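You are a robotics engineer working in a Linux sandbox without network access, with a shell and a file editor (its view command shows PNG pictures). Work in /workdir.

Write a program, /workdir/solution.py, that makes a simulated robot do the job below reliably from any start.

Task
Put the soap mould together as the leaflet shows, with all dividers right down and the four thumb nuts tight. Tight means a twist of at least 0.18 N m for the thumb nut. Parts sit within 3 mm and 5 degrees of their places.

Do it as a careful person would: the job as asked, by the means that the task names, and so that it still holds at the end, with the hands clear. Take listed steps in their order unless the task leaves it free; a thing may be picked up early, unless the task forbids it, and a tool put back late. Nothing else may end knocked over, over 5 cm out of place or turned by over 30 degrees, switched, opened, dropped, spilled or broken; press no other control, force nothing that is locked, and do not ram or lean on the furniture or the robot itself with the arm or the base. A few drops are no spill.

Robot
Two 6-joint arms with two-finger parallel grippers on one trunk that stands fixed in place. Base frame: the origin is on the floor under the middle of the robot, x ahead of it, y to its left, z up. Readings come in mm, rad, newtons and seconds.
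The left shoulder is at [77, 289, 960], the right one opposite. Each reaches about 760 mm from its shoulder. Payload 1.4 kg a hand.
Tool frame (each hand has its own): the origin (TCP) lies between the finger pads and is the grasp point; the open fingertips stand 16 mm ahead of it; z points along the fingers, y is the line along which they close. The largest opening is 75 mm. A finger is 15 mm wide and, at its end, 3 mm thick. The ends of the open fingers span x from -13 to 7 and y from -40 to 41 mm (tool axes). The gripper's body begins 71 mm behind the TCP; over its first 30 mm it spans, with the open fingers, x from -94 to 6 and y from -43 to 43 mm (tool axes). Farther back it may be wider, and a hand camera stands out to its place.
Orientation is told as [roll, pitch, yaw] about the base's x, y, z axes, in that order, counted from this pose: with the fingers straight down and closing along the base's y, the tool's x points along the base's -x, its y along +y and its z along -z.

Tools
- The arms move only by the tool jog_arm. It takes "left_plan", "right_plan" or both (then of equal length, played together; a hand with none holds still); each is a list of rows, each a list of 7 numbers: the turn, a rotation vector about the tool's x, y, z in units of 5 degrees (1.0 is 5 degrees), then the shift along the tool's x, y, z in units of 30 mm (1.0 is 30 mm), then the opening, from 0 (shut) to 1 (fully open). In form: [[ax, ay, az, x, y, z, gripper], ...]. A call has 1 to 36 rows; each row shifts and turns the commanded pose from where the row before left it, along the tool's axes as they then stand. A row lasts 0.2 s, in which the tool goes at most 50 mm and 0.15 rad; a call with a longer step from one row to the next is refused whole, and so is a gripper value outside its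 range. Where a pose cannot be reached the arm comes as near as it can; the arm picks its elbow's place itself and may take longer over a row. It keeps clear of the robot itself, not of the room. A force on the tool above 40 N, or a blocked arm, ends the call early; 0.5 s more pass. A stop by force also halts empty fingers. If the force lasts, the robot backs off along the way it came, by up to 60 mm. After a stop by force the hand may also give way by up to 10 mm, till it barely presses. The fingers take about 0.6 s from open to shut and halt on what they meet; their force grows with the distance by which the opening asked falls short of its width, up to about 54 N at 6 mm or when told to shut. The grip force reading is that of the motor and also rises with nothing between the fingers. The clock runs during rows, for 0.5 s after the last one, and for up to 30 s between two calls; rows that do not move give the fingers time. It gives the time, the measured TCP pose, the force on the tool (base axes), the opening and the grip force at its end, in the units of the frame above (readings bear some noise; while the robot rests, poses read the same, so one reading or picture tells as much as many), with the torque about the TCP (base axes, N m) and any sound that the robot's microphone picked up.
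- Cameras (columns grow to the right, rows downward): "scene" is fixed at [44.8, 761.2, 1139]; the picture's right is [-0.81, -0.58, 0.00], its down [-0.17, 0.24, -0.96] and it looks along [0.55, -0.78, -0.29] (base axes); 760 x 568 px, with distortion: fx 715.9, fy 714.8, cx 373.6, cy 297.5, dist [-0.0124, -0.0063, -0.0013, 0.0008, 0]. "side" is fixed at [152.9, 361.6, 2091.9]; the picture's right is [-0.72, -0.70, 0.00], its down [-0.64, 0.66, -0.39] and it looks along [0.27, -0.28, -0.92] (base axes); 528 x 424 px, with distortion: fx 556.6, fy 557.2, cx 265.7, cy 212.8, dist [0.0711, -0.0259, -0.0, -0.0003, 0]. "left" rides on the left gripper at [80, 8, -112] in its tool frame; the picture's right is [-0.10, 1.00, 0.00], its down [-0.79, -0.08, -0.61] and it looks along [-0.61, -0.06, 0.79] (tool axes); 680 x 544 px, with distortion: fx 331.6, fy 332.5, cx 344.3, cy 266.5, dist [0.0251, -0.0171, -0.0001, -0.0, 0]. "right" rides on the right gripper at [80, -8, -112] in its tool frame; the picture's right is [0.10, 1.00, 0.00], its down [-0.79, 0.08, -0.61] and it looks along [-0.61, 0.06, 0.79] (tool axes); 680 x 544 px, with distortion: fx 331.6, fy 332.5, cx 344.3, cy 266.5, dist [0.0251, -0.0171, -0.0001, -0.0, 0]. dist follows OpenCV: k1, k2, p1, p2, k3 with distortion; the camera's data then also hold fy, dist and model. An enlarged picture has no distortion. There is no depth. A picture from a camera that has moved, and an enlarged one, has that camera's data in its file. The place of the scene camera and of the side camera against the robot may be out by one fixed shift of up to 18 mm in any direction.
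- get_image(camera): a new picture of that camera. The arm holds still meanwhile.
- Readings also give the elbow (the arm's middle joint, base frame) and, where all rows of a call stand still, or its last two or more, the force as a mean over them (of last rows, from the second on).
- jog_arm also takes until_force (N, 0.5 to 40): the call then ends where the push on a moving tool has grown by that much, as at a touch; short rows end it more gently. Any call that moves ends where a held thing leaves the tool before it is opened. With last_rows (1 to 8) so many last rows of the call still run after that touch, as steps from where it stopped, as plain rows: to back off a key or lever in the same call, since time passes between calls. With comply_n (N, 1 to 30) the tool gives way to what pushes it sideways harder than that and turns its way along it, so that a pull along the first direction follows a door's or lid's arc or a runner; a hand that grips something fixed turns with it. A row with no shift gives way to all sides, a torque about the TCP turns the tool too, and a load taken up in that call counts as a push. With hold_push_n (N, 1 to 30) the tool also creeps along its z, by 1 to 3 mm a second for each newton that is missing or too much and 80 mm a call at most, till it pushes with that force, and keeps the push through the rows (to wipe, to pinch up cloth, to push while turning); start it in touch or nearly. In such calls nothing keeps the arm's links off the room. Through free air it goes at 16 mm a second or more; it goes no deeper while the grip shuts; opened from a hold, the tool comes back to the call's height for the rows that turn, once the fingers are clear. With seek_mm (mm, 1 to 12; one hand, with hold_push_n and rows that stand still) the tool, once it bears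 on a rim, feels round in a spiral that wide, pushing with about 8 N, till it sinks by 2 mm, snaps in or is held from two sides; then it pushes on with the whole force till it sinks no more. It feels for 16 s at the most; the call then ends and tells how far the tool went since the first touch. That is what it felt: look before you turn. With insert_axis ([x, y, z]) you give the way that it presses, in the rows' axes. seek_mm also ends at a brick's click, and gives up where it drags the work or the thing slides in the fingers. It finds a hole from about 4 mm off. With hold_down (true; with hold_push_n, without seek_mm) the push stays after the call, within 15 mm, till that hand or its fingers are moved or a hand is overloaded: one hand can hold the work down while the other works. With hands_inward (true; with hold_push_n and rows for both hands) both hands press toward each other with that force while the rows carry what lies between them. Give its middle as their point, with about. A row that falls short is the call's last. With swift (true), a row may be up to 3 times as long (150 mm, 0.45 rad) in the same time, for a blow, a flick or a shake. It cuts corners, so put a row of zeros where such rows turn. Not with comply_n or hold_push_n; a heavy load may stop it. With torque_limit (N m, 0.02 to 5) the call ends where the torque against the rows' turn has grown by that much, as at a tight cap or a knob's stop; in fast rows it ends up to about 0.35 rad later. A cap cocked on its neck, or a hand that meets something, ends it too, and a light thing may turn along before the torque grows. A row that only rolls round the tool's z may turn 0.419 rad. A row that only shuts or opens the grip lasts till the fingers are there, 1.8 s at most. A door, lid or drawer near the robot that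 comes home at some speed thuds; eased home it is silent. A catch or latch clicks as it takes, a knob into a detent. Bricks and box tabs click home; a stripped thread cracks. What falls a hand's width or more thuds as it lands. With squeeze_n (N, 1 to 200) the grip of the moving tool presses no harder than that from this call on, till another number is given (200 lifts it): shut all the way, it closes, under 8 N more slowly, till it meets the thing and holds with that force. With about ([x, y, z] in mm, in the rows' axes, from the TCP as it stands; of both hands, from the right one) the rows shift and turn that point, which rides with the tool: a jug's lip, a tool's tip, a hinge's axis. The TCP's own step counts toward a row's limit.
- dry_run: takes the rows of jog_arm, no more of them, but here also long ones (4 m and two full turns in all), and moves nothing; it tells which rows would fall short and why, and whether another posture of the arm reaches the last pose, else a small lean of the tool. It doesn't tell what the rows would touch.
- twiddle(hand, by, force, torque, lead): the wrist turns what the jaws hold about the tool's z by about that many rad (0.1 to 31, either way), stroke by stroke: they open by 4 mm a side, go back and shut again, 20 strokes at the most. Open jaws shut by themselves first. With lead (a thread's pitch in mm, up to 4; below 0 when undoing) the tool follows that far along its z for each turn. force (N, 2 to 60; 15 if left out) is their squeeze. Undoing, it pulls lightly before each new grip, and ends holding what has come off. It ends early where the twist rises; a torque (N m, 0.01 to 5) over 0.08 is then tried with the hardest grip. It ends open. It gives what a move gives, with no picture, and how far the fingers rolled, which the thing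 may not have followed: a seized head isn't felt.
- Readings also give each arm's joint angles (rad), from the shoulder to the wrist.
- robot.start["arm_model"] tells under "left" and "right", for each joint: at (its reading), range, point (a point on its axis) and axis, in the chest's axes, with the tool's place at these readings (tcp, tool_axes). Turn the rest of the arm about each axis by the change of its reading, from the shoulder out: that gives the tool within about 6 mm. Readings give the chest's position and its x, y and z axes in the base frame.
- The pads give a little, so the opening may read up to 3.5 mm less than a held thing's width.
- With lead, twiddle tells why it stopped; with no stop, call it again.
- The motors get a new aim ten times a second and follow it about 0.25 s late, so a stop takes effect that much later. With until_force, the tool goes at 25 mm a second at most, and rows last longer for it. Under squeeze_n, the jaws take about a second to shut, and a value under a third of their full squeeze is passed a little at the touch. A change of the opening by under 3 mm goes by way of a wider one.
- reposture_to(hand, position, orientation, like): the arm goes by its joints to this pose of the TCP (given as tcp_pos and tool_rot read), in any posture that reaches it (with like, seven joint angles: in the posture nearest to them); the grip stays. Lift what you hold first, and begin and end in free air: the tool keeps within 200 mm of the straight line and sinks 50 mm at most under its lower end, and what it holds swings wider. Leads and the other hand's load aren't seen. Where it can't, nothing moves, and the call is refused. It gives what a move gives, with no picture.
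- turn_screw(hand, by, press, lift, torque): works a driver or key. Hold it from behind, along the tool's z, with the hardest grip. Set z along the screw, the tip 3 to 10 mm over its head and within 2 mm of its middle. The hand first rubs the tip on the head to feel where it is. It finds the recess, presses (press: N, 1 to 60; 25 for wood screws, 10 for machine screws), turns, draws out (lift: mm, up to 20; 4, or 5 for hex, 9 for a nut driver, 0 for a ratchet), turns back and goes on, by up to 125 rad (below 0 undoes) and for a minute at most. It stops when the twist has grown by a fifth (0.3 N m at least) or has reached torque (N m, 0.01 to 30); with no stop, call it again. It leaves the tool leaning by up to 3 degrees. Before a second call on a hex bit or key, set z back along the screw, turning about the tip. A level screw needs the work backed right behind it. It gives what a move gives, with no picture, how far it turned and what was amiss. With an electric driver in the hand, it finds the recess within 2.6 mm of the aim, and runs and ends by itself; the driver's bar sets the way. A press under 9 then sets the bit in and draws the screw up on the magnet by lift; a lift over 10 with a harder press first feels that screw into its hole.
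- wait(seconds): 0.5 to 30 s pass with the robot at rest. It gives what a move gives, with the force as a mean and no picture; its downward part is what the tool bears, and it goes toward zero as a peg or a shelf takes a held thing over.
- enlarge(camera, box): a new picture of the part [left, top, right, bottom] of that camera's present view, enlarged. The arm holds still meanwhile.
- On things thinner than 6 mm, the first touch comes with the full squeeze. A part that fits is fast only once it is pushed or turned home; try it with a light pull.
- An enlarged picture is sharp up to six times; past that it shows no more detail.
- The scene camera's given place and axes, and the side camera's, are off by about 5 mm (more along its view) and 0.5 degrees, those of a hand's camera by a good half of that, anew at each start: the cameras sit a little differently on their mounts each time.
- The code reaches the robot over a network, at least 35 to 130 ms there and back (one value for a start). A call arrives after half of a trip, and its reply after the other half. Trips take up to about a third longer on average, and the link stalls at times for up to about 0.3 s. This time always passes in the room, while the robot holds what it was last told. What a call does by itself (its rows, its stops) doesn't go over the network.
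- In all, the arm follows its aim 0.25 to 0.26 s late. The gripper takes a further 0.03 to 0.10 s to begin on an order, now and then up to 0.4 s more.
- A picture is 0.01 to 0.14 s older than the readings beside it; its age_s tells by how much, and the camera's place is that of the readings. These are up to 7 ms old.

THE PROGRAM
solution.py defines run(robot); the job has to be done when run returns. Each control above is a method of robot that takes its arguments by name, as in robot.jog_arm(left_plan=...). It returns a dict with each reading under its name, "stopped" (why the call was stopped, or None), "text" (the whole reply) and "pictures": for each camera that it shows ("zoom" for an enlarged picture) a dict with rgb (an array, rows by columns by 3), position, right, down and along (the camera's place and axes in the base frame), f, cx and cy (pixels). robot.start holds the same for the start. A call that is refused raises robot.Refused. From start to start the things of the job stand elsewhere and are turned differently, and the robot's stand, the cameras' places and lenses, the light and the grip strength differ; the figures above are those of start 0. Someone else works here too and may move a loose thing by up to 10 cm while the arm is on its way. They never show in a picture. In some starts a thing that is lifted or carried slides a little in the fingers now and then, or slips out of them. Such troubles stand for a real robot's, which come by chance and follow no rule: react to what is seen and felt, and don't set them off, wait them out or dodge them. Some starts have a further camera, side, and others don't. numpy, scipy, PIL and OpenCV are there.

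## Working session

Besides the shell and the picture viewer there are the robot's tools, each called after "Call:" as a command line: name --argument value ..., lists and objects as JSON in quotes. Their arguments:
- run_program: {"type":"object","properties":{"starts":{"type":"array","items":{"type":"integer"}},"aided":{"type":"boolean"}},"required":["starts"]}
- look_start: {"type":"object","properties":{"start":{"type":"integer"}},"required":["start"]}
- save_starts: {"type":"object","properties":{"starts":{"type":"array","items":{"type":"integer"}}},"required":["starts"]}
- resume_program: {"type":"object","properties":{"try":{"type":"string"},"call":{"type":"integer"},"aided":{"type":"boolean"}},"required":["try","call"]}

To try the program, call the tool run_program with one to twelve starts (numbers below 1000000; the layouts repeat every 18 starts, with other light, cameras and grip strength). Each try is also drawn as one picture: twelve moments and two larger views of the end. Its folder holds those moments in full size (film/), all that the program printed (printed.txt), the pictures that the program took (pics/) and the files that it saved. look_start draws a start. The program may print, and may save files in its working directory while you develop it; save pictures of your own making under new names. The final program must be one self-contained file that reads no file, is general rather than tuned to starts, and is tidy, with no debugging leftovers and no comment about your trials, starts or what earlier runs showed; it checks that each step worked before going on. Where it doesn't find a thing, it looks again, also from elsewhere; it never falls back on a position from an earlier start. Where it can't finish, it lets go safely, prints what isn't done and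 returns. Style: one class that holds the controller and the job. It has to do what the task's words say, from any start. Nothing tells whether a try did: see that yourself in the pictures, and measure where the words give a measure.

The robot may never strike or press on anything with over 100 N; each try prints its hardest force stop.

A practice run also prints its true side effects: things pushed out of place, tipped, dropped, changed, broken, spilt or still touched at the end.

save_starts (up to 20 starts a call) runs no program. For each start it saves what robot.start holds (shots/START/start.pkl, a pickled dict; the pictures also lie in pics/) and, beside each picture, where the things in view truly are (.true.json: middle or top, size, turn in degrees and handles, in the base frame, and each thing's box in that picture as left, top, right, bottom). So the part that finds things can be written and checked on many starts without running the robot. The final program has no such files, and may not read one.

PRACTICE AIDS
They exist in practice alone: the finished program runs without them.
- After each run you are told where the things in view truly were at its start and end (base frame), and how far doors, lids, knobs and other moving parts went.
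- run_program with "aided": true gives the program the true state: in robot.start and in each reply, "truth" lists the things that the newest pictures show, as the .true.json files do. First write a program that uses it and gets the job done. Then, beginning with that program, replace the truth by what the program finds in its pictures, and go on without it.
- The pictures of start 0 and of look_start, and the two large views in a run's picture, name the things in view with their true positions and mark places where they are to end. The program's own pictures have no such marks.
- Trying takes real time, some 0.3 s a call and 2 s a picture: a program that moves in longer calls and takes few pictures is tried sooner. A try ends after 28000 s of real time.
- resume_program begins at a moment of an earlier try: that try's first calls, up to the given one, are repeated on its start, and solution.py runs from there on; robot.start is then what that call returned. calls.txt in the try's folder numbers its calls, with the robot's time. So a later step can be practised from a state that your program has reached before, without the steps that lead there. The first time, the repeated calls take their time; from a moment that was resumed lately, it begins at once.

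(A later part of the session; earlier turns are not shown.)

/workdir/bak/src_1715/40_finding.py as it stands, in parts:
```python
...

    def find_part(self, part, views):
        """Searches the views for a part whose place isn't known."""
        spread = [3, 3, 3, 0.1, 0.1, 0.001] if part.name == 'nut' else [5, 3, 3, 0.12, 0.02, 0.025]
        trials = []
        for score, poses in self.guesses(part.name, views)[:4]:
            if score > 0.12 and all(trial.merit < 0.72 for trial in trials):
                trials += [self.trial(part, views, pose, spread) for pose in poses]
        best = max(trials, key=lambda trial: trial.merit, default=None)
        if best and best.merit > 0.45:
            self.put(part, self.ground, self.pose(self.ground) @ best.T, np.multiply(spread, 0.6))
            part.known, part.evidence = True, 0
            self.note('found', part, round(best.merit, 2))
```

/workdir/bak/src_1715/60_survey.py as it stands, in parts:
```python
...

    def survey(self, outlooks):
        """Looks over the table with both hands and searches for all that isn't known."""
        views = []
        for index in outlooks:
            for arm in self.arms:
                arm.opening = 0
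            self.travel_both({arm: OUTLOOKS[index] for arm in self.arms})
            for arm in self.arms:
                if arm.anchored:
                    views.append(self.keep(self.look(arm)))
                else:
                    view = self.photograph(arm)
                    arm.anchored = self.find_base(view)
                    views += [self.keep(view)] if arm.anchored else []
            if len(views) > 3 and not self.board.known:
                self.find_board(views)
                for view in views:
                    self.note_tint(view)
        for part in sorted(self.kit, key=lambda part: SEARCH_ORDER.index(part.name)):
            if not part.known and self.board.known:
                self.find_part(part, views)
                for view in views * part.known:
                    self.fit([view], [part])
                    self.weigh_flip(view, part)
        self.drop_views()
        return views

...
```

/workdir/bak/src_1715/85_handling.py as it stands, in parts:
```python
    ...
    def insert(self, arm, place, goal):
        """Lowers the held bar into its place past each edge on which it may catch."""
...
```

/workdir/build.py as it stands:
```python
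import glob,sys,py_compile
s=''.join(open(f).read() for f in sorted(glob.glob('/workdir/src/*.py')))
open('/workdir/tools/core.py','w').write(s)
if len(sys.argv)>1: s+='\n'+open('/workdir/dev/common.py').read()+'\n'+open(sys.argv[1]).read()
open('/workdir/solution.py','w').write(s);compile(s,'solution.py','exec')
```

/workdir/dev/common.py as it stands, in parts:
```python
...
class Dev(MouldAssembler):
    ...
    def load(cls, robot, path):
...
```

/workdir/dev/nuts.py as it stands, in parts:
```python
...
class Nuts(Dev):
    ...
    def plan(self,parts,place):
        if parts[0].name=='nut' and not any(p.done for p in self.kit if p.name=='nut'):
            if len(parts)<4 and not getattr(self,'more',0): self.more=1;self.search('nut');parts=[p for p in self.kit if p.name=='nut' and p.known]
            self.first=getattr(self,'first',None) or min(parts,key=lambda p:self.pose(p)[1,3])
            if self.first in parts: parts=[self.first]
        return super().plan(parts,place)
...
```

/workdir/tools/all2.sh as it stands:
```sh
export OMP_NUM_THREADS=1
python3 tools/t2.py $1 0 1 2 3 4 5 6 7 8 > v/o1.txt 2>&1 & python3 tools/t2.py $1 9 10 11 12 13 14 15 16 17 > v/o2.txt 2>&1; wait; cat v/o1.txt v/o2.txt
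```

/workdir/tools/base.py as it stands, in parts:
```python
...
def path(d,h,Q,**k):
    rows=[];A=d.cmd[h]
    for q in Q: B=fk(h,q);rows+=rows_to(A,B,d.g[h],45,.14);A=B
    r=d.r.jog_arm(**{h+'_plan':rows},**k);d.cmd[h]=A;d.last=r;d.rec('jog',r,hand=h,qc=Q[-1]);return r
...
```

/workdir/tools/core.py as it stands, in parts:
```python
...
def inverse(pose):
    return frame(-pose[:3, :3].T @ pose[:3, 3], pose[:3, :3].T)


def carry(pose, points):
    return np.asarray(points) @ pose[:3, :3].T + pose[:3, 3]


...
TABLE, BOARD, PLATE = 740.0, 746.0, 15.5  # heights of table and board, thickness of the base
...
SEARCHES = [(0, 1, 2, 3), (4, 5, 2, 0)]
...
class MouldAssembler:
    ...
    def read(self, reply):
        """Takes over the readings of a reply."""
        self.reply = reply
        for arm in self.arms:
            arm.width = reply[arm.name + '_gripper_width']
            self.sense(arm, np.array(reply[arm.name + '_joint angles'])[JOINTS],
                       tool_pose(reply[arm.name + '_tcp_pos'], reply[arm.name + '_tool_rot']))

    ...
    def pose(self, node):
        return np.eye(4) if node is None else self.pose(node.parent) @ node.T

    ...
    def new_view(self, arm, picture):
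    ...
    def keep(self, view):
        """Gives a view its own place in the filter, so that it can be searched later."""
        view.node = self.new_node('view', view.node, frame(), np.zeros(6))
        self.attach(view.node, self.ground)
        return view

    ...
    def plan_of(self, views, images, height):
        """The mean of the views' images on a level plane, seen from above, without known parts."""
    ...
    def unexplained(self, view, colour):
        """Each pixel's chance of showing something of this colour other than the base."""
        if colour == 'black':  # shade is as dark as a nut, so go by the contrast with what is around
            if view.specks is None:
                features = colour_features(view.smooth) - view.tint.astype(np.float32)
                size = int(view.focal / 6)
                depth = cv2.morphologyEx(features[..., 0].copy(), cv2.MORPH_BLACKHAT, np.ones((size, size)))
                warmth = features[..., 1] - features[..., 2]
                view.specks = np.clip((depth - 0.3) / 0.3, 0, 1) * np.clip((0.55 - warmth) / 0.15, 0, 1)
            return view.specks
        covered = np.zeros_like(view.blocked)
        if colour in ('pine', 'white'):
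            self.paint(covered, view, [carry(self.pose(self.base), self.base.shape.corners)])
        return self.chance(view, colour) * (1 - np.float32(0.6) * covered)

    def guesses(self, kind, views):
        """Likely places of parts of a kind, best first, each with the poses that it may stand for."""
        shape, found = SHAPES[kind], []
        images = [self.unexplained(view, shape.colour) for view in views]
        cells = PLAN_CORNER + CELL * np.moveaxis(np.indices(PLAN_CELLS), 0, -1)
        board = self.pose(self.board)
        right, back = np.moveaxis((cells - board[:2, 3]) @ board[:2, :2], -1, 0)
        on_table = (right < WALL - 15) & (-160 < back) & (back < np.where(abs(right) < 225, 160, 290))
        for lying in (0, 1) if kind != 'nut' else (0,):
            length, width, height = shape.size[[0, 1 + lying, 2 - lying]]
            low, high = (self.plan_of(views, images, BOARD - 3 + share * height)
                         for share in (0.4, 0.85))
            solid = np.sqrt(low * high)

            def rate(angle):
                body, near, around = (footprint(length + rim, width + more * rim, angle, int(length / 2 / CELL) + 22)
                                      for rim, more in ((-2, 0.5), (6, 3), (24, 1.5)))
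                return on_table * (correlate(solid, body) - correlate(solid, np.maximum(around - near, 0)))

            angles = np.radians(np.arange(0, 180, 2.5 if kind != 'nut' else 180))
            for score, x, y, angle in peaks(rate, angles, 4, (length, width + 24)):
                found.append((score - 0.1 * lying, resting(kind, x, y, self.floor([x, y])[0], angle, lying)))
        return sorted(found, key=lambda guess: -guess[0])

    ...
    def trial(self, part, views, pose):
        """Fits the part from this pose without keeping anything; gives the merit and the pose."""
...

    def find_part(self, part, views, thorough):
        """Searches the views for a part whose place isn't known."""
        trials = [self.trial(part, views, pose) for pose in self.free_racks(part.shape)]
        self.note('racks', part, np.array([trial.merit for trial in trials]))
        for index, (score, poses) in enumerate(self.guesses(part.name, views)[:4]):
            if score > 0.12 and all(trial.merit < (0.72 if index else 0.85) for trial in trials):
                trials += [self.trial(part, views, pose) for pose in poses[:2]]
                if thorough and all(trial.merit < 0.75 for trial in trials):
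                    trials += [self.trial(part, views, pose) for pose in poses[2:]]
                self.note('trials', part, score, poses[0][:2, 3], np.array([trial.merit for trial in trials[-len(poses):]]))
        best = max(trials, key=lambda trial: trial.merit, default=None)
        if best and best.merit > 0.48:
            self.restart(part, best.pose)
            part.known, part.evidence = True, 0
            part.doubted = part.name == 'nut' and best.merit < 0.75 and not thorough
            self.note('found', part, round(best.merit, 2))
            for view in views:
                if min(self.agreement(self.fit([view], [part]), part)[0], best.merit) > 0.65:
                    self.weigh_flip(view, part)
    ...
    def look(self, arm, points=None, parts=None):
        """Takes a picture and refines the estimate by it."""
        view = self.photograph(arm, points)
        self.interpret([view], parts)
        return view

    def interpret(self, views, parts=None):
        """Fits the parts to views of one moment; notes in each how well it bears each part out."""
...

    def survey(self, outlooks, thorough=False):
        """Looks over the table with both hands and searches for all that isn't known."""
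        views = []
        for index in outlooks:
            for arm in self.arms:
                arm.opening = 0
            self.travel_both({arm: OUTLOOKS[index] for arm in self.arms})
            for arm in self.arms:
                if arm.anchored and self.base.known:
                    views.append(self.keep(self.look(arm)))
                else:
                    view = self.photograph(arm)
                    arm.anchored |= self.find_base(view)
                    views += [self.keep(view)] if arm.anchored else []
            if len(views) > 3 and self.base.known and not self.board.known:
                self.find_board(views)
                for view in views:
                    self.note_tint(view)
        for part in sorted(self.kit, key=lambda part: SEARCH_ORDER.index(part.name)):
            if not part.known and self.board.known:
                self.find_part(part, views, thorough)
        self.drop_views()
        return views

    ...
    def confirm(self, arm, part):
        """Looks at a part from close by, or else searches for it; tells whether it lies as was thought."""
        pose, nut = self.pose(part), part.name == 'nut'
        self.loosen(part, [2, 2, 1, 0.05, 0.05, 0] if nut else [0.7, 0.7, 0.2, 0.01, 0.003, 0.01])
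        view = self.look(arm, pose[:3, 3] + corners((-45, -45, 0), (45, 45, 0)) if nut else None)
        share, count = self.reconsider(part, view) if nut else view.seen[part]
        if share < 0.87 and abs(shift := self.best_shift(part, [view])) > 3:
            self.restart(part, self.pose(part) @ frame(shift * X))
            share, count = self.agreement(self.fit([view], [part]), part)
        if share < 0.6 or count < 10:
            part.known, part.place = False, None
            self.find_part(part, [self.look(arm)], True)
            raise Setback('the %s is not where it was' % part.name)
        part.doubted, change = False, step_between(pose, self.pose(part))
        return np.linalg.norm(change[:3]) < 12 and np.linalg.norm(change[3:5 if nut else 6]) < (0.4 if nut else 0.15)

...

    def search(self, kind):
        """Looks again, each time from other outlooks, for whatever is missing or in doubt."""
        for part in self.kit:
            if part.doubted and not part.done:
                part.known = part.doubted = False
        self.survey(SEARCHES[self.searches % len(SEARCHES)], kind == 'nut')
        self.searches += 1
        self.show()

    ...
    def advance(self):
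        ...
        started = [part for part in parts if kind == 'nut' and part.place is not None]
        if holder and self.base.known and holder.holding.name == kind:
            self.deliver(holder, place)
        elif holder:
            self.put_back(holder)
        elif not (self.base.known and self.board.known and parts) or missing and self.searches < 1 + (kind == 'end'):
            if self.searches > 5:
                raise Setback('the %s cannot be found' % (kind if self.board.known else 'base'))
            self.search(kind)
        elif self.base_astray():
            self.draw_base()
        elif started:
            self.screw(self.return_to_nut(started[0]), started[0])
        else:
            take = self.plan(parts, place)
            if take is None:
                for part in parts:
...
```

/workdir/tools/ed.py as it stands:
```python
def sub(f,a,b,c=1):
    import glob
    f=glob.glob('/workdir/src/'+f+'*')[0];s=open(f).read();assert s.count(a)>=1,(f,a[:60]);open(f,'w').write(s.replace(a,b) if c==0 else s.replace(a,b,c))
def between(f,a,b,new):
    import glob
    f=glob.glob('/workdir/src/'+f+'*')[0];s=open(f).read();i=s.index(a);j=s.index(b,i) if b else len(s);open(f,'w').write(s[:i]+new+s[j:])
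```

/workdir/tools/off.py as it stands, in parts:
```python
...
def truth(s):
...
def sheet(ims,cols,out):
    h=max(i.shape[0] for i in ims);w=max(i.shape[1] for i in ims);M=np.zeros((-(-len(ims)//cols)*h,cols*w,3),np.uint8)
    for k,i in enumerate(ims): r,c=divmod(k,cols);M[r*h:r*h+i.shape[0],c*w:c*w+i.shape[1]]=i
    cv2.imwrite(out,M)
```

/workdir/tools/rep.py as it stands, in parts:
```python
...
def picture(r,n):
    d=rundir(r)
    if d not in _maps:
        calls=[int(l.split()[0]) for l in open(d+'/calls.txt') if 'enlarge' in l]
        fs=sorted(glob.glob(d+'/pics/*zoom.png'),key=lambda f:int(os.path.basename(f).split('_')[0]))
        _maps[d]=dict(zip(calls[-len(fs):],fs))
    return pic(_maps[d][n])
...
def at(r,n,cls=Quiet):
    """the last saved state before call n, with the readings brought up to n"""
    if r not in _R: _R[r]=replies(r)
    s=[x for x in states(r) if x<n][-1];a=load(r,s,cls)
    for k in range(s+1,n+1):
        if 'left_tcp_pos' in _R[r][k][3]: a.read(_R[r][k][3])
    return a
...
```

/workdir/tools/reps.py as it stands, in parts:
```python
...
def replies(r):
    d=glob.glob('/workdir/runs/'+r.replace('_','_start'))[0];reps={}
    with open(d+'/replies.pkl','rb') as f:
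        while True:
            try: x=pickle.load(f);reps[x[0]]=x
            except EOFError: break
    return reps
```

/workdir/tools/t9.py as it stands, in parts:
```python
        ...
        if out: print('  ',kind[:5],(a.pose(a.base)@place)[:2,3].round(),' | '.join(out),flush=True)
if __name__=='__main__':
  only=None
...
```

```bash
cd /workdir && cat tools/t2.py tools/off.py; python3 - <<'EOF'
import json,glob
for s in range(18):
    fs=glob.glob(f'/workdir/shots/{s}/pics/*.true.json')+glob.glob(f'/workdir/shots/{s}/*.true.json')
    d={}
    for f in fs:
        j=json.load(open(f))
        if s==0 and f==fs[0]: print(str(j)[:600])
EOF
```

```text
from off import *
import io,contextlib
MouldAssembler.note=lambda *a:None
USE=[int(x) for x in sys.argv[1].split(',')]
def compare(a,s):
    out=[];tr=truth(s);G=tr[1][1]@inverse(a.pose(a.base))
    if abs(wrapped(heading(G)))>1.5: G=tr[1][1]@frame(rotation=turn(Z,np.pi))@inverse(a.pose(a.base))
    for _ in range(2):
        A=[];B=[]
        for k,T,tilt in tr:
            c=[carry(G,a.pose(p)[:3,3]) for p in a.parts if p.name==k and p.known]
            if c:
                P=min(c,key=lambda P:np.linalg.norm(P-T[:3,3]))
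                if np.linalg.norm(P-T[:3,3])<13: A.append(P);B.append(T[:3,3])
        A=np.array(A);B=np.array(B);u=A-A.mean(0);w=B-B.mean(0);R=turn(Z,np.arctan2(np.cross(u,w)[:,2].sum(),(u*w)[:,:2].sum()));G=frame(B.mean(0)-R@A.mean(0),R)@G
    for k,T,tilt in tr:
        c=[p for p in a.parts if p.name==k and p.known]
        if not c: out.append(k+' MISSING');continue
        P=min((G@a.pose(p) for p in c),key=lambda P:np.linalg.norm(P[:3,3]-T[:3,3]));d=np.linalg.norm(P[:3,3]-T[:3,3])
        tl=np.degrees(np.arccos(min(1,abs(P[2,2]) if k in('end','side') else P[2,2])));flip=k in('end','side') and tilt<45 and P[:3,1]@T[:3,1]<0
        if d>3 or abs(tl-tilt)>6 or flip: out.append('%s d=%.1f tilt %.0f/%.0f %s'%(k,d,tl,tilt,'FLIP'*int(flip)))
    return out
for s in map(int,sys.argv[2:]):
    robot,S=survey(s);a=MouldAssembler(robot);t0=time.time();V=[];ok={};log=io.StringIO()
    with contextlib.redirect_stdout(log):
        for n in [k+7*h for k in USE for h in(0,1)]:
            h,r,p=S[n];a.read(r);arm=getattr(a,h);v=a.new_view(arm,p)
            if not ok.get(h):
                ok[h]=a.find_base(v)
                if not ok[h]: print('!! no base',n);continue
            else:
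                a.note_tint(v);f=a.fit([v],[p for p in a.parts if p.known]);print('!!'*(a.agreement(f,a.base)[0]<.7),n,'%.2f/%d'%a.agreement(f,a.base),'%.2f/%d'%a.agreement(f,a.board))
            V.append(a.keep(v))
            if len(V)>=4 and not a.board.known:
                a.find_board(V)
                for v in V: a.note_tint(v)
                if not a.board.known: print('!! no board')
        t1=time.time()
        for p in sorted(a.kit,key=lambda p:['short divider','long divider','side','end','nut'].index(p.name)): a.find_part(p,V,False)
    print(s,'%.1f %.1f'%(t1-t0,time.time()-t1),' '.join('%.1f'%p.evidence for p in a.kit),compare(a,s),[l for l in log.getvalue().split('\n') if '!!' in l or l.startswith('base') and ',' in l])
    if len(sys.argv)==3: print(log.getvalue());sheet([draw(a,v,.75) for v in V[:6]],3,'v/a.png')
# offline helpers
import sys;sys.path.insert(0,'/workdir/tools')
from core import *
import pickle,json,glob,time
np.set_printoptions(suppress=True,linewidth=200,precision=2)
KIND={'mould base':'base','mould end':'end','mould side':'side','long divider':'long divider','short divider':'short divider','thumb nut':'nut','mould kit board':'board'}
def truth(s):
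    th={}
    for f in glob.glob(f'/workdir/shots/{s%18}/pics/*.true.json'):
        for t in json.load(open(f))['things']: th[(t['name'],tuple(t['centre']))]=t
    out=[]
    for k in sorted(th):
        t=th[k]
        if t['name'] not in KIND: continue
        kind=KIND[t['name']];p=np.array(t['centre']);p[2]={'base':761.5,'board':746}.get(kind,p[2])
        out.append((kind,frame(p,turn(Z,np.radians(t['yaw'])+np.pi*(kind in('end','side')))),t['tilt']))
    return sorted(out,key=lambda t:(t[0]!='board',t[0]!='base'))
def pic(f):
    j=json.load(open(f[:-4]+'.json'));j['rgb']=cv2.imread(f)[:,:,::-1].copy();return j
def survey(s):
    run=sorted(glob.glob(f'/workdir/runs/0[01][09]_start{s}/log.pkl'))[-1][:-8]
    L=pickle.load(open(run+'/log.pkl','rb'));fs=sorted(glob.glob(run+'/pics/*zoom.png'));out=[]
    for e in L:
        if e['kind']=='jog': last=e['r']
        else: out.append((e['cam'],last,pic(fs.pop(0))))
    return Record(start=pickle.load(open(f'/workdir/shots/{s}/start.pkl','rb'))),out
def draw(a,v,sc=1,parts=None,mask=True):
    im=cv2.resize(v.rgb[:,:,::-1],None,fx=sc,fy=sc,interpolation=cv2.INTER_CUBIC if sc>1 else cv2.INTER_AREA);so=a.solids()
    for b in parts or [p for p in a.parts if p.known]:
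        s=a.edges_in(v,b,so)
        if s is None: continue
        for p,t,k in zip((s.spots+.5)*sc-.5,s.tangents,s.bold): cv2.line(im,tuple(((p-t)*16).astype(int).tolist()),tuple(((p+t)*16).astype(int).tolist()),(0,255,0) if k else(255,0,255),1,cv2.LINE_AA,4)
    if mask: cv2.drawContours(im,[(c*sc).astype(int) for c in cv2.findContours(v.blocked,cv2.RETR_LIST,cv2.CHAIN_APPROX_SIMPLE)[0]],-1,(0,0,255),1)
    return im
def sheet(ims,cols,out):
    h=max(i.shape[0] for i in ims);w=max(i.shape[1] for i in ims);M=np.zeros((-(-len(ims)//cols)*h,cols*w,3),np.uint8)
    for k,i in enumerate(ims): r,c=divmod(k,cols);M[r*h:r*h+i.shape[0],c*w:c*w+i.shape[1]]=i
    cv2.imwrite(out,M)
{'time_s': 0.0, 'things': [{'name': 'mould base', 'centre': [584.0, 27.0, 779.0], 'size': [280.0, 200.0, 65.0], 'yaw': -89.0, 'tilt': 0, 'foot_top_z': [746.0, 811.0], 'box': [168, 164, 301, 291]}, {'name': 'mould end', 'centre': [721.0, -286.0, 765.0], 'size': [190.0, 22.0, 40.0], 'yaw': -136.0, 'tilt': 4, 'foot_top_z': [740.0, 790.0], 'box': [246, 108, 315, 125]}, {'name': 'mould side', 'centre': [650.0, 323.0, 766.0], 'size': [231.0, 12.0, 40.0], 'yaw': -89.0, 'tilt': 0, 'foot_top_z': [746.0, 786.0], 'box': [87, 250, 166, 326]}, {'name': 'short divider', 'centre': [451.0, 265.0, 774.0], 'siz
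```

```bash
cd /workdir/tools && cat > t60.py <<'EOF'
from off import *
for s in range(18):
    tr=truth(s);B=tr[0][1]
    print(s,' | '.join('(%4.0f,%4.0f,%3.0f) t%2d b(%4.0f,%4.0f)'%(*T[:3,3],tilt,*carry(inverse(B),T[:3,3])[:2]) for k,T,tilt in tr if k=='nut'))
EOF
python3 t60.py; cd ..; grep -h -E "found|trials" runs/022_start*/log.txt | grep -c nut; for d in runs/022_start*; do echo $d $(grep -E "found nut" $d/log.txt | awk '{printf "%s:%s ", $1,$5}'); done
```

```text
0 ( 501,-227,755) t 0 b( 252, -57) | ( 527,-391,755) t 0 b( 416, -34) | ( 527,-179,755) t 0 b( 204, -31) | ( 576,-446,748) t 0 b( 472,  14)
1 ( 476,-247,755) t 0 b( 325, -30) | ( 476,-187,755) t 0 b( 265, -30) | ( 495,-112,755) t 0 b( 190, -11) | ( 622,-313,755) t 0 b( 391, 116)
2 ( 437,-240,755) t 0 b( 218, -69) | ( 451,-352,755) t 0 b( 330, -55) | ( 499,-336,755) t 0 b( 314,  -7) | ( 590,-436,755) t 0 b( 414,  84)
3 ( 458,-316,755) t 0 b( 356, -83) | ( 510,-215,755) t 0 b( 255, -33) | ( 513,-285,755) t 0 b( 325, -28) | ( 514,-165,755) t 0 b( 205, -29)
4 ( 420,-390,755) t 0 b( 360, -81) | ( 441,-203,755) t 0 b( 173, -57) | ( 448,-278,755) t 0 b( 248, -51) | ( 508,-405,755) t 0 b( 376,   6)
5 ( 436,-304,755) t 0 b( 332, -70) | ( 476,-237,755) t 0 b( 265, -30) | ( 500,-388,755) t 0 b( 416,  -6) | ( 546,-174,755) t 0 b( 202,  40)
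6 ( 395,-249,755) t 0 b( 320, -54) | ( 422,-135,755) t 0 b( 206, -29) | ( 443,-269,755) t 0 b( 339,  -6) | ( 529,-435,748) t 0 b( 504,  83)
7 ( 429,-433,755) t 0 b( 371, -78) | ( 483,-293,755) t 0 b( 232, -22) | ( 499,-399,755) t 0 b( 338,  -8) | ( 503,-340,755) t 0 b( 279,  -3)
8 ( 476,-307,755) t 0 b( 385, -30) | ( 476,-187,755) t 0 b( 265, -30) | ( 484,-263,755) t 0 b( 341, -22) | ( 543,-101,755) t 0 b( 179,  37)
9 ( 396,-128,755) t 0 b( 205, -67) | ( 423,-274,755) t 0 b( 351, -40) | ( 431,-350,755) t 0 b( 427, -32) | ( 455,-222,755) t 0 b( 299,  -8)
10 ( 381,-267,755) t 0 b( 345, -74) | ( 387,-120,755) t 0 b( 198, -65) | ( 414,-194,755) t 0 b( 272, -40) | ( 424,-247,755) t 0 b( 326, -31)
11 ( 440,-373,755) t 0 b( 370, -64) | ( 455,-187,755) t 0 b( 184, -52) | ( 465,-296,755) t 0 b( 293, -40) | ( 491,-463,748) t 0 b( 459, -11)
12 ( 426,-287,755) t 0 b( 265, -30) | ( 445,-208,755) t 0 b( 186, -11) | ( 466,-358,755) t 0 b( 336,  10) | ( 509,-474,752) t90 b( 452,  53)
13 ( 495,-218,755) t 0 b( 222, -63) | ( 506,-371,755) t 0 b( 375, -55) | ( 553,-263,755) t 0 b( 268,  -6) | ( 602,-416,755) t 0 b( 422,  41)
14 ( 389,-190,755) t 0 b( 281, -68) | ( 427, -89,755) t 0 b( 180, -30) | ( 444,-229,755) t 0 b( 320, -13) | ( 453,-347,751) t42 b( 438,  -4)
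15 ( 514,-239,755) t 0 b( 325, -30) | ( 514,-119,755) t 0 b( 205, -30) | ( 521,-362,752) t90 b( 448, -23) | ( 533,-177,755) t 0 b( 263, -11)
16 ( 387,-128,755) t 0 b( 206, -69) | ( 407,-286,755) t 0 b( 364, -49) | ( 426,-247,755) t 0 b( 325, -30) | ( 426,-187,755) t 0 b( 265, -30)
17 ( 433,-261,755) t 0 b( 339, -73) | ( 451, -92,755) t 0 b( 170, -55) | ( 460,-163,755) t 0 b( 241, -46) | ( 507,-341,755) t 0 b( 419,   1)
142
runs/022_start36 12:0.9 12:0.86 12:0.91 12:0.86
runs/022_start39 12:0.91 12:0.91 12:0.95 12:0.94
runs/022_start40 12:0.93 12:0.91 12:0.82 12:0.84
runs/022_start43 12:0.87 12:0.95 12:0.88 12:0.82
runs/022_start44 12:0.96 12:0.91 12:0.96 12:0.98
runs/022_start45 12:0.94 12:0.85 12:0.94 12:0.77
runs/022_start46 12:0.87 12:0.95 12:0.89 12:0.74 237:0.91
runs/022_start47 12:0.88 12:0.91 12:0.88 12:0.88 267:0.84
runs/022_start48 12:0.87 12:0.91 12:0.93 300:0.48
runs/022_start49 12:0.93 12:0.94 12:0.89 12:0.79 726:0.59 730:0.75
runs/022_start50 12:0.92 12:0.96 12:0.78 12:0.77 339:0.83 481:0.87 493:0.76 505:0.88 517:0.76 529:0.88
runs/022_start51 12:0.9 12:0.93 12:0.95
```

```bash
cd /workdir && grep -n -E "trials|found|SETBACK|saved" runs/022_start48/log.txt | tail -30 | cut -c1-200; echo; grep -n -E "trials|found|SETBACK|saved" runs/022_start51/log.txt | tail -22 | cut -c1-200; cat tools/reps.py
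```

```text
420:245 saved step
441:259 saved onstud
479:287 762.5 SETBACK the arm was stopped: stopped in row 30 (left hand): the held thing left the tool; the commanded pose is now the measured one
481:288 saved setback
498:300 782.2 trials nut 0.5794249 [ 442.5 -110. ] [0.36 0.48 0.38 0.31 0.26 0.34 0.35 0.42 0.39 0.42 0.33 0.36 0.23 0.36 0.41 0.36 0.35 0.39]
499:300 782.2 trials nut 0.57417923 [380.   37.5] [0.18 0.22 0.2  0.19 0.25 0.16 0.14 0.14 0.17 0.21 0.24 0.18 0.19 0.2  0.18 0.16 0.18 0.16]
500:300 782.2 trials nut 0.5691455 [ 372.5 -115. ] [0.26 0.25 0.3  0.23 0.27 0.21 0.2  0.23 0.15 0.16 0.28 0.23 0.19 0.21 0.35 0.18 0.15 0.21]
501:300 782.2 trials nut 0.5325137 [450.  75.] [0.27 0.45 0.3  0.32 0.31 0.36 0.37 0.35 0.41 0.39 0.34 0.27 0.24 0.29 0.34 0.39 0.35 0.34]
502:300 782.2 found nut 0.48
516:300 saved step
550:324 saved step
560:331 saved step
577:343 saved onstud
624:377 1090.5 SETBACK the arm was stopped: stopped in row 28 (right hand): the held thing left the tool; the commanded pose is now the measured one
626:378 saved setback
653:397 saved step
663:404 saved step
680:416 saved onstud
718:444 1346.4 SETBACK the arm was stopped: stopped in row 23 (right hand): the held thing left the tool; the commanded pose is now the measured one
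720:445 saved setback
729:454 1379.8 SETBACK the arm was stopped: stopped in row 21 (right hand): the held thing left the tool; the commanded pose is now the measured one
731:455 saved setback
737:462 1399.8 SETBACK the arm was stopped: stopped in row 24 (right hand): the held thing left the tool; the commanded pose is now the measured one
739:463 saved setback
748:472 1433.0 SETBACK the arm was stopped: stopped in row 21 (right hand): the held thing left the tool; the commanded pose is now the measured one
750:473 saved setback
756:480 1451.0 SETBACK the arm was stopped: stopped in row 19 (right hand): the held thing left the tool; the commanded pose is now the measured one
758:481 saved setback
767:490 1482.6 SETBACK the arm was stopped: stopped in row 19 (right hand): the held thing left the tool; the commanded pose is now the measured one
769:491 saved setback

95:46 109.0 trials end 0.75543356 [ 615. -320.] [0.81 0.93]
96:46 109.0 found end 0.93
97:46 109.0 trials nut 0.62020564 [550.  282.5] [0.45 0.4 ]
98:46 109.0 trials nut 0.44131318 [ 450. -100.] [0.45 0.4  0.17 0.13]
99:46 109.0 trials nut 0.40917775 [ 507.5 -380. ] [0.45 0.4  0.17 0.13 0.41 0.37]
100:46 109.0 trials nut 0.40077224 [630. 305.] [0.45 0.4  0.17 0.13 0.41 0.37 0.34 0.28]
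114:46 saved step
125:55 saved step
126:55 136.6 SETBACK there is no free way for the right arm
128:56 saved setback
129:56 140.2 SETBACK there is no free way for the right arm
130:56 saved setback
131:56 140.2 SETBACK there is no free way for the right arm
132:56 saved setback
133:56 140.2 SETBACK there is no free way for the right arm
134:56 saved setback
135:56 140.2 SETBACK there is no free way for the right arm
136:56 saved setback
137:56 140.2 SETBACK there is no free way for the right arm
138:56 saved setback
139:56 140.2 SETBACK there is no free way for the right arm
140:56 saved setback
import glob,pickle
def replies(r):
    d=glob.glob('/workdir/runs/'+r.replace('_','_start'))[0];reps={}
    with open(d+'/replies.pkl','rb') as f:
        while True:
            try: x=pickle.load(f);reps[x[0]]=x
            except EOFError: break
    return reps
```

```bash
cd /workdir && grep -n -E "trials nut|found nut|SETBACK|saved" runs/023_start48/log.txt | head -40 | cut -c1-200; echo; grep -n -E "trials nut|found nut|SETBACK|saved" runs/023_start51/log.txt | head -50 | cut -c1-200
```

```text
35:12 16.0 trials nut 0.9060017 [ 422.5 -287.5] [0.87 0.75]
36:12 16.0 found nut 0.87
38:12 16.0 trials nut 0.8972699 [ 465. -360.] [0.92 0.79]
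39:12 16.0 found nut 0.92
41:12 16.0 trials nut 0.89595205 [ 442.5 -210. ] [0.92 0.8 ]
42:12 16.0 found nut 0.92
44:12 16.0 trials nut 0.6368885 [467.5 217.5] [0.24 0.27]
45:12 16.0 trials nut 0.6227154 [467.5 290. ] [0.24 0.27 0.24 0.24]
46:12 16.0 trials nut 0.6193402 [467.5 252.5] [0.24 0.27 0.24 0.24 0.26 0.29]
47:12 16.0 trials nut 0.59140843 [467.5 325. ] [0.24 0.27 0.24 0.24 0.26 0.29 0.32 0.33]
61:12 saved step
75:26 saved step
86:35 saved step
112:51 saved step
130:63 143.4 trials nut 0.6313362 [467.5 307.5] [0.26 0.29 0.32 0.3  0.35 0.3  0.31 0.27 0.25 0.3  0.29 0.26 0.24 0.28 0.38 0.31 0.26 0.25]
131:63 143.4 trials nut 0.621134 [467.5 270. ] [0.23 0.25 0.34 0.3  0.42 0.31 0.29 0.33 0.28 0.32 0.32 0.3  0.28 0.29 0.37 0.3  0.3  0.29]
132:63 143.4 trials nut 0.6202274 [467.5 217.5] [0.31 0.28 0.34 0.34 0.45 0.38 0.33 0.26 0.31 0.39 0.42 0.27 0.32 0.28 0.37 0.3  0.35 0.37]
133:63 143.4 trials nut 0.6157813 [467.5 337.5] [0.27 0.33 0.38 0.34 0.38 0.4  0.35 0.33 0.32 0.36 0.32 0.32 0.27 0.29 0.36 0.28 0.37 0.31]
147:63 saved step
165:75 168.3 trials nut 0.68565893 [467.5 215. ] [0.27 0.28 0.38 0.29 0.33 0.3  0.39 0.42 0.28 0.39 0.38 0.28 0.25 0.27 0.36 0.31 0.3  0.33]
166:75 168.3 trials nut 0.6688907 [467.5 277.5] [0.23 0.24 0.33 0.26 0.26 0.27 0.34 0.35 0.23 0.39 0.33 0.22 0.19 0.24 0.34 0.25 0.27 0.24]
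167:75 168.3 trials nut 0.6658782 [467.5 242.5] [0.27 0.26 0.37 0.28 0.3  0.27 0.34 0.35 0.23 0.36 0.37 0.25 0.21 0.24 0.37 0.26 0.27 0.29]
168:75 168.3 trials nut 0.5985505 [467.5 352.5] [0.27 0.26 0.31 0.29 0.25 0.24 0.29 0.34 0.27 0.27 0.27 0.25 0.2  0.23 0.34 0.32 0.36 0.28]
191:82 saved step
208:94 saved onstud
269:137 saved step
287:149 464.6 trials nut 0.6404836 [467.5 217.5] [0.25 0.29 0.31 0.28 0.41 0.31 0.35 0.28 0.36 0.34 0.4  0.28 0.27 0.24 0.37 0.34 0.3  0.31]
288:149 464.6 trials nut 0.6242565 [467.5 297.5] [0.27 0.28 0.3  0.3  0.36 0.26 0.31 0.34 0.28 0.27 0.3  0.25 0.23 0.27 0.4  0.28 0.28 0.23]
289:149 464.6 trials nut 0.62298864 [467.5 267.5] [0.29 0.26 0.33 0.3  0.38 0.27 0.31 0.29 0.26 0.34 0.28 0.28 0.26 0.28 0.36 0.28 0.3  0.27]
290:149 464.6 trials nut 0.5954454 [467.5 325. ] [0.27 0.31 0.35 0.33 0.41 0.29 0.35 0.37 0.35 0.3  0.36 0.26 0.3  0.28 0.4  0.31 0.33 0.33]
304:149 saved step
314:156 saved step
335:170 saved onstud
392:211 saved step

35:12 20.2 trials nut 0.9040343 [ 520.  -182.5] [0.93 0.83]
36:12 20.2 found nut 0.93
38:12 20.2 trials nut 0.9014391 [ 500. -125.] [0.91 0.81]
39:12 20.2 found nut 0.91
41:12 20.2 trials nut 0.8804393 [ 500. -245.] [0.95 0.85]
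42:12 20.2 found nut 0.95
44:12 20.2 trials nut 0.5707352 [547.5 282.5] [0.45 0.44]
45:12 20.2 trials nut 0.39072675 [625. 295.] [0.45 0.44 0.41 0.35]
46:12 20.2 trials nut 0.3856207 [ 502.5 -380. ] [0.45 0.44 0.41 0.35 0.38 0.35]
47:12 20.2 trials nut 0.38033468 [495.  307.5] [0.45 0.44 0.41 0.35 0.38 0.35 0.29 0.31]
61:12 saved step
75:26 saved step
89:32 83.8 SETBACK the end is not where it was
91:33 saved setback
112:45 113.2 trials nut 0.559065 [552.5 285. ] [0.41 0.38]
113:45 113.2 trials nut 0.45618364 [ 450.  -102.5] [0.41 0.38 0.18 0.12]
114:45 113.2 trials nut 0.42154396 [630.  302.5] [0.41 0.38 0.18 0.12 0.33 0.3 ]
115:45 113.2 trials nut 0.40870917 [ 507.5 -380. ] [0.41 0.38 0.18 0.12 0.33 0.3  0.42 0.35]
129:45 saved step
139:49 131.4 SETBACK the end is not where it was
141:50 saved setback
145:52 140.7 SETBACK the end lies otherwise than it seemed to
147:53 saved setback
159:63 saved step
195:85 saved step
213:97 225.8 trials nut 0.611018 [550. 285.] [0.41 0.39 0.45 0.33 0.38 0.27 0.3  0.37 0.45 0.48 0.53 0.45 0.38 0.34 0.36 0.43 0.39 0.45]
214:97 225.8 trials nut 0.39254588 [627.5 295. ] [0.37 0.42 0.37 0.32 0.34 0.26 0.39 0.36 0.36 0.41 0.28 0.4  0.44 0.45 0.45 0.41 0.39 0.31]
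215:97 225.8 trials nut 0.37652826 [575.  492.5] [0.29 0.36 0.29 0.27 0.24 0.24 0.28 0.24 0.27 0.29 0.32 0.26 0.28 0.23 0.38 0.33 0.31 0.3 ]
216:97 225.8 trials nut 0.37573498 [ 505.  -382.5] [0.39 0.33 0.4  0.42 0.4  0.34 0.39 0.39 0.4  0.37 0.38 0.34 0.39 0.41 0.36 0.39 0.36 0.32]
217:97 225.8 found nut 0.53
231:97 saved step
241:104 saved step
266:120 saved onstud
327:163 saved step
340:173 saved step
361:187 saved onstud
482:290 saved step
```

```bash
cd /workdir/tools && cat > t61.py <<'EOF'
# replay the views of a search
from rep import *
def search_views(r,s0,s1,cls=Quiet):
    R=replies(r);a=load(r,s0,cls);V=[]
    for k in range(s0+1,s1+1):
        if 'left_tcp_pos' in R[k][3]: a.read(R[k][3])
        if R[k][1]=='enlarge':
            p=picture(r,k);v=a.new_view(a.left if R[k][2]['camera']=='left' else a.right,p);a.interpret([v]);V.append(a.keep(v))
    return a,V
if __name__=='__main__':
    r,s0,s1=sys.argv[1],int(sys.argv[2]),int(sys.argv[3])
    a,V=search_views(r,s0,s1)
    ims=[a.unexplained(v,'black') for v in V]
    P=[a.plan_of(V,ims,BOARD-3+h) for h in (6.8,14.5)]
    solid=np.sqrt(P[0]*P[1])
    cv2.imwrite('/workdir/v/a.png',cv2.resize((255*solid[::-1,::-1]).astype(np.uint8),None,fx=2,fy=2))
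    sheet([np.hstack([v.rgb[:,:,::-1],np.dstack([(255*i).astype(np.uint8)]*3)])[::1,::1] for v,i in zip(V,ims) if v.arm is a.right],1,'/workdir/v/b.png')
    for g in a.guesses('nut',V): print(g[0],g[1][0][:3,3])
EOF
python3 t61.py 022_48 288 300; cd ..; python3 - <<'EOF'
import cv2
b=cv2.imread('/workdir/v/b.png');cv2.imwrite('/workdir/v/b.jpg',cv2.resize(b,None,fx=.7,fy=.7,interpolation=cv2.INTER_AREA))
EOF
```

```text
0.5794249 [ 442.5  -110.    769.97]
0.57417923 [380.    37.5  769.97]
0.5691455 [ 372.5  -115.    769.97]
0.5325137 [450.    75.   769.97]
```

View /workdir/v/b.jpg

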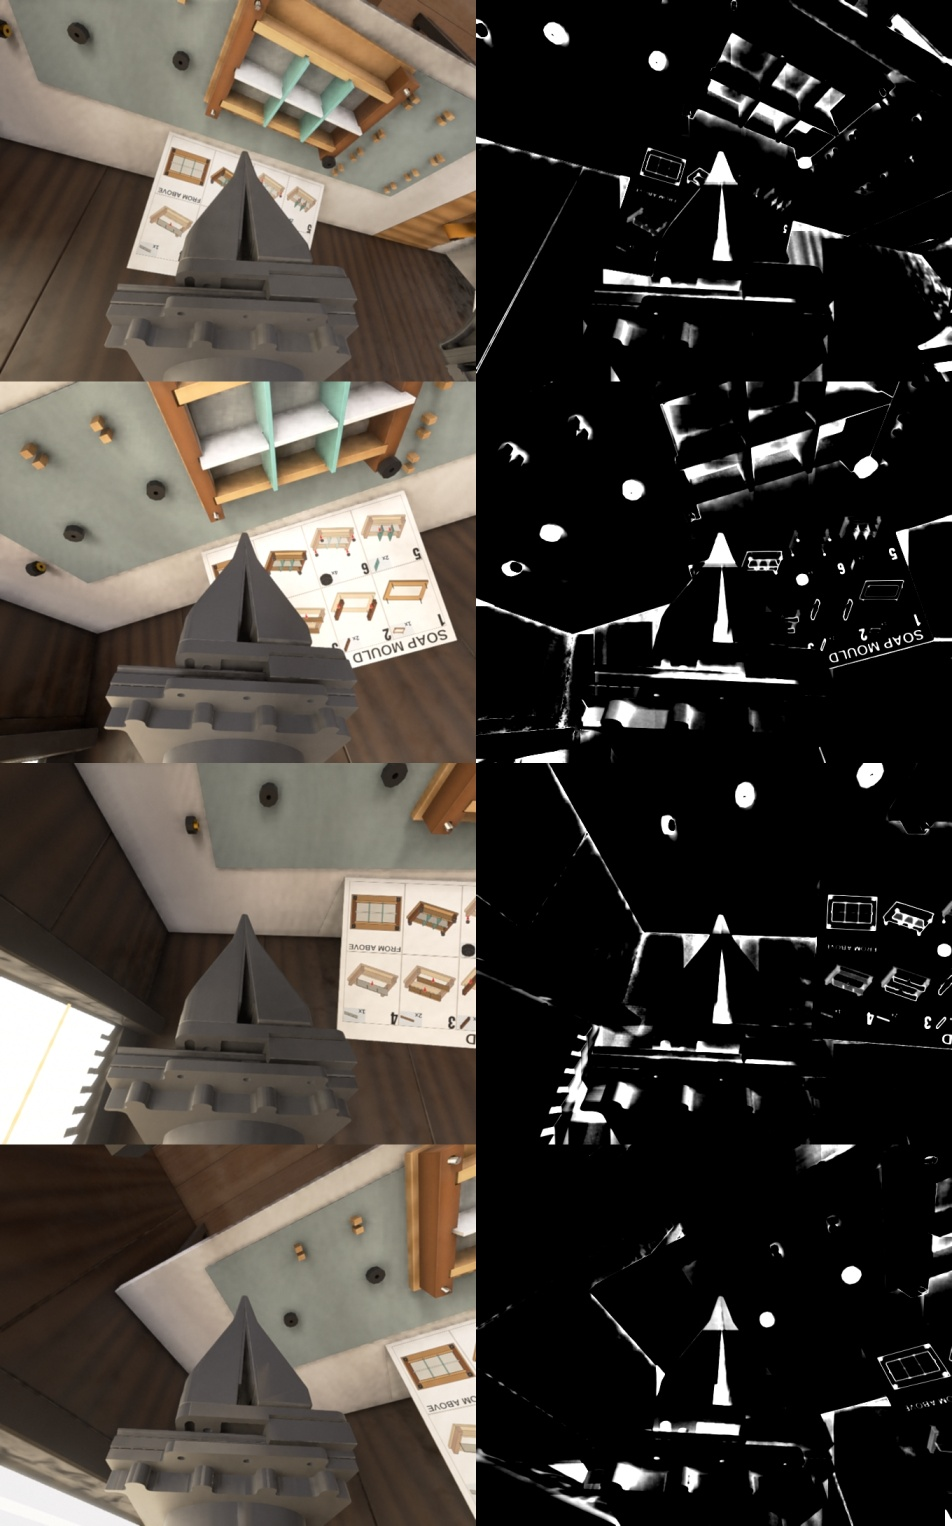

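View /workdir/v/a.png

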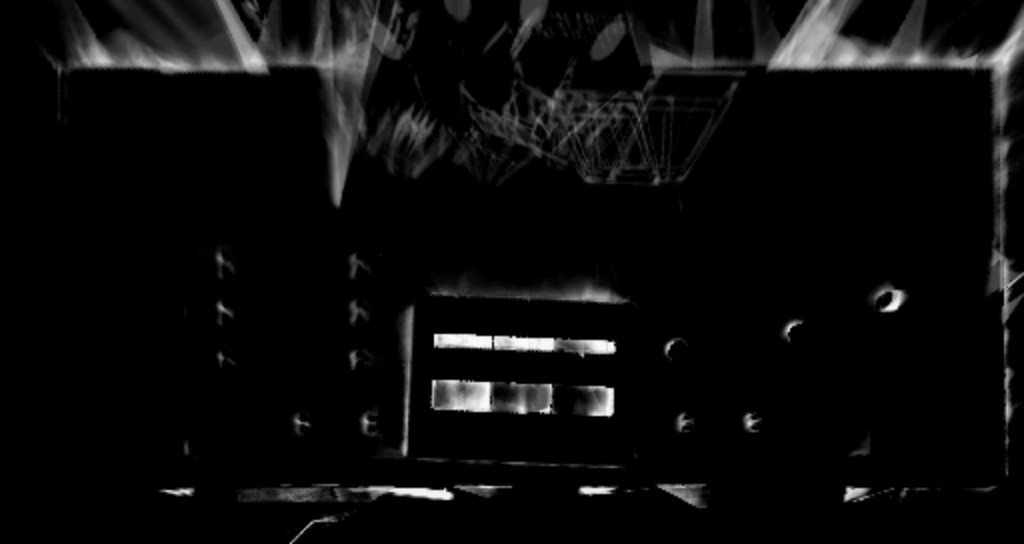

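```bash
cd /workdir && cp -r src bak/src_023 && python3 - <<'EOF'
import sys;sys.path.insert(0,'/workdir/tools')
from ed import *
sub('40',"""                view.specks = np.clip((depth - 0.3) / 0.3, 0, 1) * np.clip((0.55 - warmth) / 0.15, 0, 1)
""","""                knob = np.clip((depth - 0.3) / 0.3, 0, 1) * np.clip((0.55 - warmth) / 0.15, 0, 1)
                beside = cv2.dilate(cv2.erode(knob, np.ones((3, 3))), np.ones((size // 2, size // 2)))
                hub = np.clip((depth - 0.2) / 0.2, 0, 1) * np.clip((warmth - 0.4) / 0.15, 0, 1)
                view.specks = np.minimum(knob + hub * beside, 1)
""")
sub('40',"""        for lying in (0, 1) if kind != 'nut' else (0,):
""","""        if kind == 'nut' and any(part.done for part in self.kit):  # the mould is dark inside
            base = self.pose(self.base)
            on_table &= np.any(abs((cells - base[:2, 3]) @ base[:2, :2]) > (132, 70), -1)
        for lying in (0, 1) if kind != 'nut' else (0,):
""")
EOF
python3 build.py; cd tools; cat > t62.py <<'EOF'
from t61 import *
class N(Quiet):
    def note(s,*a):
        if a[0] in('trials','found'): print('  ',a[0],*a[2:])
for r,s0,s1 in [('022_48',288,300),('023_48',51,63),('023_48',63,75),('023_51',85,97)]:
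    a,V=search_views(r,s0,s1,N);t=time.time()
    print(r,s0,[(round(float(g[0]),2),g[1][0][:2,3].round().tolist()) for g in a.guesses('nut',V)])
    p=[p for p in a.kit if p.name=='nut' and not p.known][0];a.find_part(p,V,True)
    print('  ->',p.known,a.pose(p)[:3,3],a.pose(p)[:3,2],round(time.time()-t))
EOF
python3 t62.py
```

```text
022_48 288 [(0.85, [502.0, -472.0]), (0.44, [350.0, -300.0]), (0.36, [510.0, -105.0]), (0.35, [350.0, -218.0])]
   trials 0.85216415 [ 502.5 -472.5] [0.68 0.55 0.74 0.68 0.58 0.67 0.63 0.71 0.72 0.67 0.81 0.69 0.7  0.58 0.72 0.66 0.7  0.73]
   found 0.81
  -> True [ 505.1  -475.23  750.34] [ 0.   -1.   -0.01] 2
023_48 51 [(0.86, [505.0, -470.0]), (0.64, [468.0, 352.0]), (0.63, [468.0, 308.0]), (0.62, [468.0, 270.0])]
   trials 0.8587774 [ 505. -470.] [0.68 0.59 0.72 0.66 0.59 0.68 0.65 0.73 0.74 0.68 0.81 0.71 0.66 0.58 0.72 0.67 0.71 0.72]
   found 0.81
  -> True [ 506.12 -472.51  750.2 ] [ 0.01 -1.   -0.01] 2
023_48 63 [(0.85, [505.0, -475.0]), (0.67, [468.0, 235.0]), (0.67, [468.0, 278.0]), (0.65, [468.0, 208.0])]
   trials 0.85456485 [ 505. -475.] [0.71 0.68 0.7  0.7  0.6  0.71 0.72 0.77 0.75 0.7  0.82 0.7  0.7  0.63 0.77 0.71 0.73 0.75]
   found 0.82
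  -> True [ 506.06 -476.29  750.12] [-0.01 -1.   -0.01] 2
023_51 85 [(0.79, [505.0, -368.0]), (0.63, [552.0, 285.0]), (0.63, [632.0, 452.0]), (0.62, [630.0, 295.0])]
   trials 0.78720057 [ 505.  -367.5] [0.51 0.52 0.56 0.37 0.49 0.53 0.51 0.55 0.57 0.62 0.76 0.5  0.54 0.53 0.6  0.51 0.57 0.54]
   found 0.76
  -> True [ 507.19 -369.65  750.88] [-0.1  -0.99 -0.01] 2
```

```bash
cd /workdir && python3 - <<'EOF'
import sys;sys.path.insert(0,'/workdir/tools')
from ed import *
sub('40',"def find_part(self, part, views, thorough):","def find_part(self, part, views):")
sub('40',"if thorough and all(trial.merit < 0.75 for trial in trials):","if score > 0.4 and all(trial.merit < 0.8 for trial in trials):")
sub('40',"if best and best.merit > 0.48:","if best and best.merit > (0.58 if part.name == 'nut' else 0.48):")
sub('40',"part.doubted = part.name == 'nut' and best.merit < 0.75 and not thorough","part.doubted = part.name == 'nut' and best.merit < 0.7")
sub('60',"def survey(self, outlooks, thorough=False):","def survey(self, outlooks):")
sub('60',"self.find_part(part, views, thorough)","self.find_part(part, views)")
sub('85',"self.find_part(part, [self.look(arm)], True)","self.find_part(part, [self.look(arm)])")
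sub('90',"self.survey(SEARCHES[self.searches % len(SEARCHES)], kind == 'nut')","self.survey(SEARCHES[self.searches % len(SEARCHES)])")
sub('90',"def search(self, kind):","def search(self):")
sub('90',"self.search(kind)","self.search()")
EOF
sed -i 's/a.find_part(p,V,False)/a.find_part(p,V)/' tools/t2.py; sed -i 's/a.find_part(p,V,True)/a.find_part(p,V)/' tools/t62.py; sed -i "s/self.search('nut')/self.search()/" dev/nuts.py; python3 build.py; grep -n "survey(\|find_part(" src/*; time sh tools/all2.sh 0,1,2,3
```

```text
src/40_finding.py:215:    def find_part(self, part, views):
src/60_survey.py:79:    def survey(self, outlooks):
src/60_survey.py:99:                self.find_part(part, views)
src/85_handling.py:15:            self.find_part(part, [self.look(arm)])
src/90_job.py:61:        self.survey(SEARCHES[self.searches % len(SEARCHES)])
0 3.8 19.5 6.0 6.0 6.0 6.0 6.0 6.0 6.0 6.0 6.0 6.0 6.0 [] []
1 3.8 19.3 6.0 6.0 6.0 6.0 6.0 6.0 6.0 6.0 6.0 6.0 6.0 [] []
2 4.1 22.1 6.0 6.0 6.0 6.0 6.0 6.0 6.0 6.0 6.0 4.1 6.0 [] []
3 3.9 21.1 6.0 6.0 6.0 6.0 6.0 6.0 6.0 6.0 6.0 6.0 6.0 [] []
4 3.8 19.0 6.0 6.0 6.0 6.0 6.0 6.0 6.0 6.0 6.0 6.0 6.0 [] []
5 3.8 20.2 6.0 6.0 6.0 6.0 6.0 6.0 6.0 6.0 6.0 6.0 6.0 [] []
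6 3.9 19.9 6.0 6.0 6.0 6.0 6.0 6.0 6.0 6.0 6.0 6.0 6.0 [] []
7 4.6 21.8 6.0 6.0 6.0 6.0 6.0 6.0 6.0 6.0 6.0 6.0 6.0 [] []
8 3.8 19.3 6.0 6.0 2.0 6.0 6.0 6.0 6.0 6.0 6.0 6.0 6.0 [] []
9 4.0 24.2 6.0 6.0 4.7 6.0 6.0 6.0 3.4 6.0 6.0 6.0 0.0 ['nut d=110.7 tilt 1/0 '] []
10 3.7 24.5 6.0 6.0 6.0 6.0 6.0 6.0 0.5 6.0 6.0 6.0 6.0 [] []
11 3.8 20.8 6.0 6.0 6.0 6.0 6.0 6.0 6.0 6.0 6.0 6.0 6.0 [] []
12 3.8 20.6 6.0 0.0 6.0 6.0 6.0 6.0 6.0 6.0 6.0 6.0 5.4 ['end d=254.1 tilt 0/4 FLIP'] []
13 3.7 21.5 6.0 6.0 6.0 6.0 0.0 6.0 6.0 6.0 6.0 4.0 0.4 ['nut d=4.1 tilt 178/0 '] []
14 3.8 27.1 6.0 6.0 6.0 6.0 6.0 6.0 0.3 6.0 6.0 6.0 0.0 ['nut d=3.2 tilt 47/0 '] ['!! 10 0.60/16 0.72/42']
15 5.5 21.1 6.0 6.0 6.0 6.0 6.0 6.0 6.0 6.0 6.0 6.0 5.2 [] []
16 3.6 24.1 6.0 6.0 6.0 6.0 6.0 6.0 3.0 6.0 6.0 6.0 0.0 ['nut d=70.6 tilt 1/0 '] []
17 3.7 19.0 6.0 6.0 6.0 6.0 6.0 6.0 6.0 6.0 6.0 6.0 6.0 [] []
real	4m1.696s
user	7m37.648s
sys	0m1.246s
```

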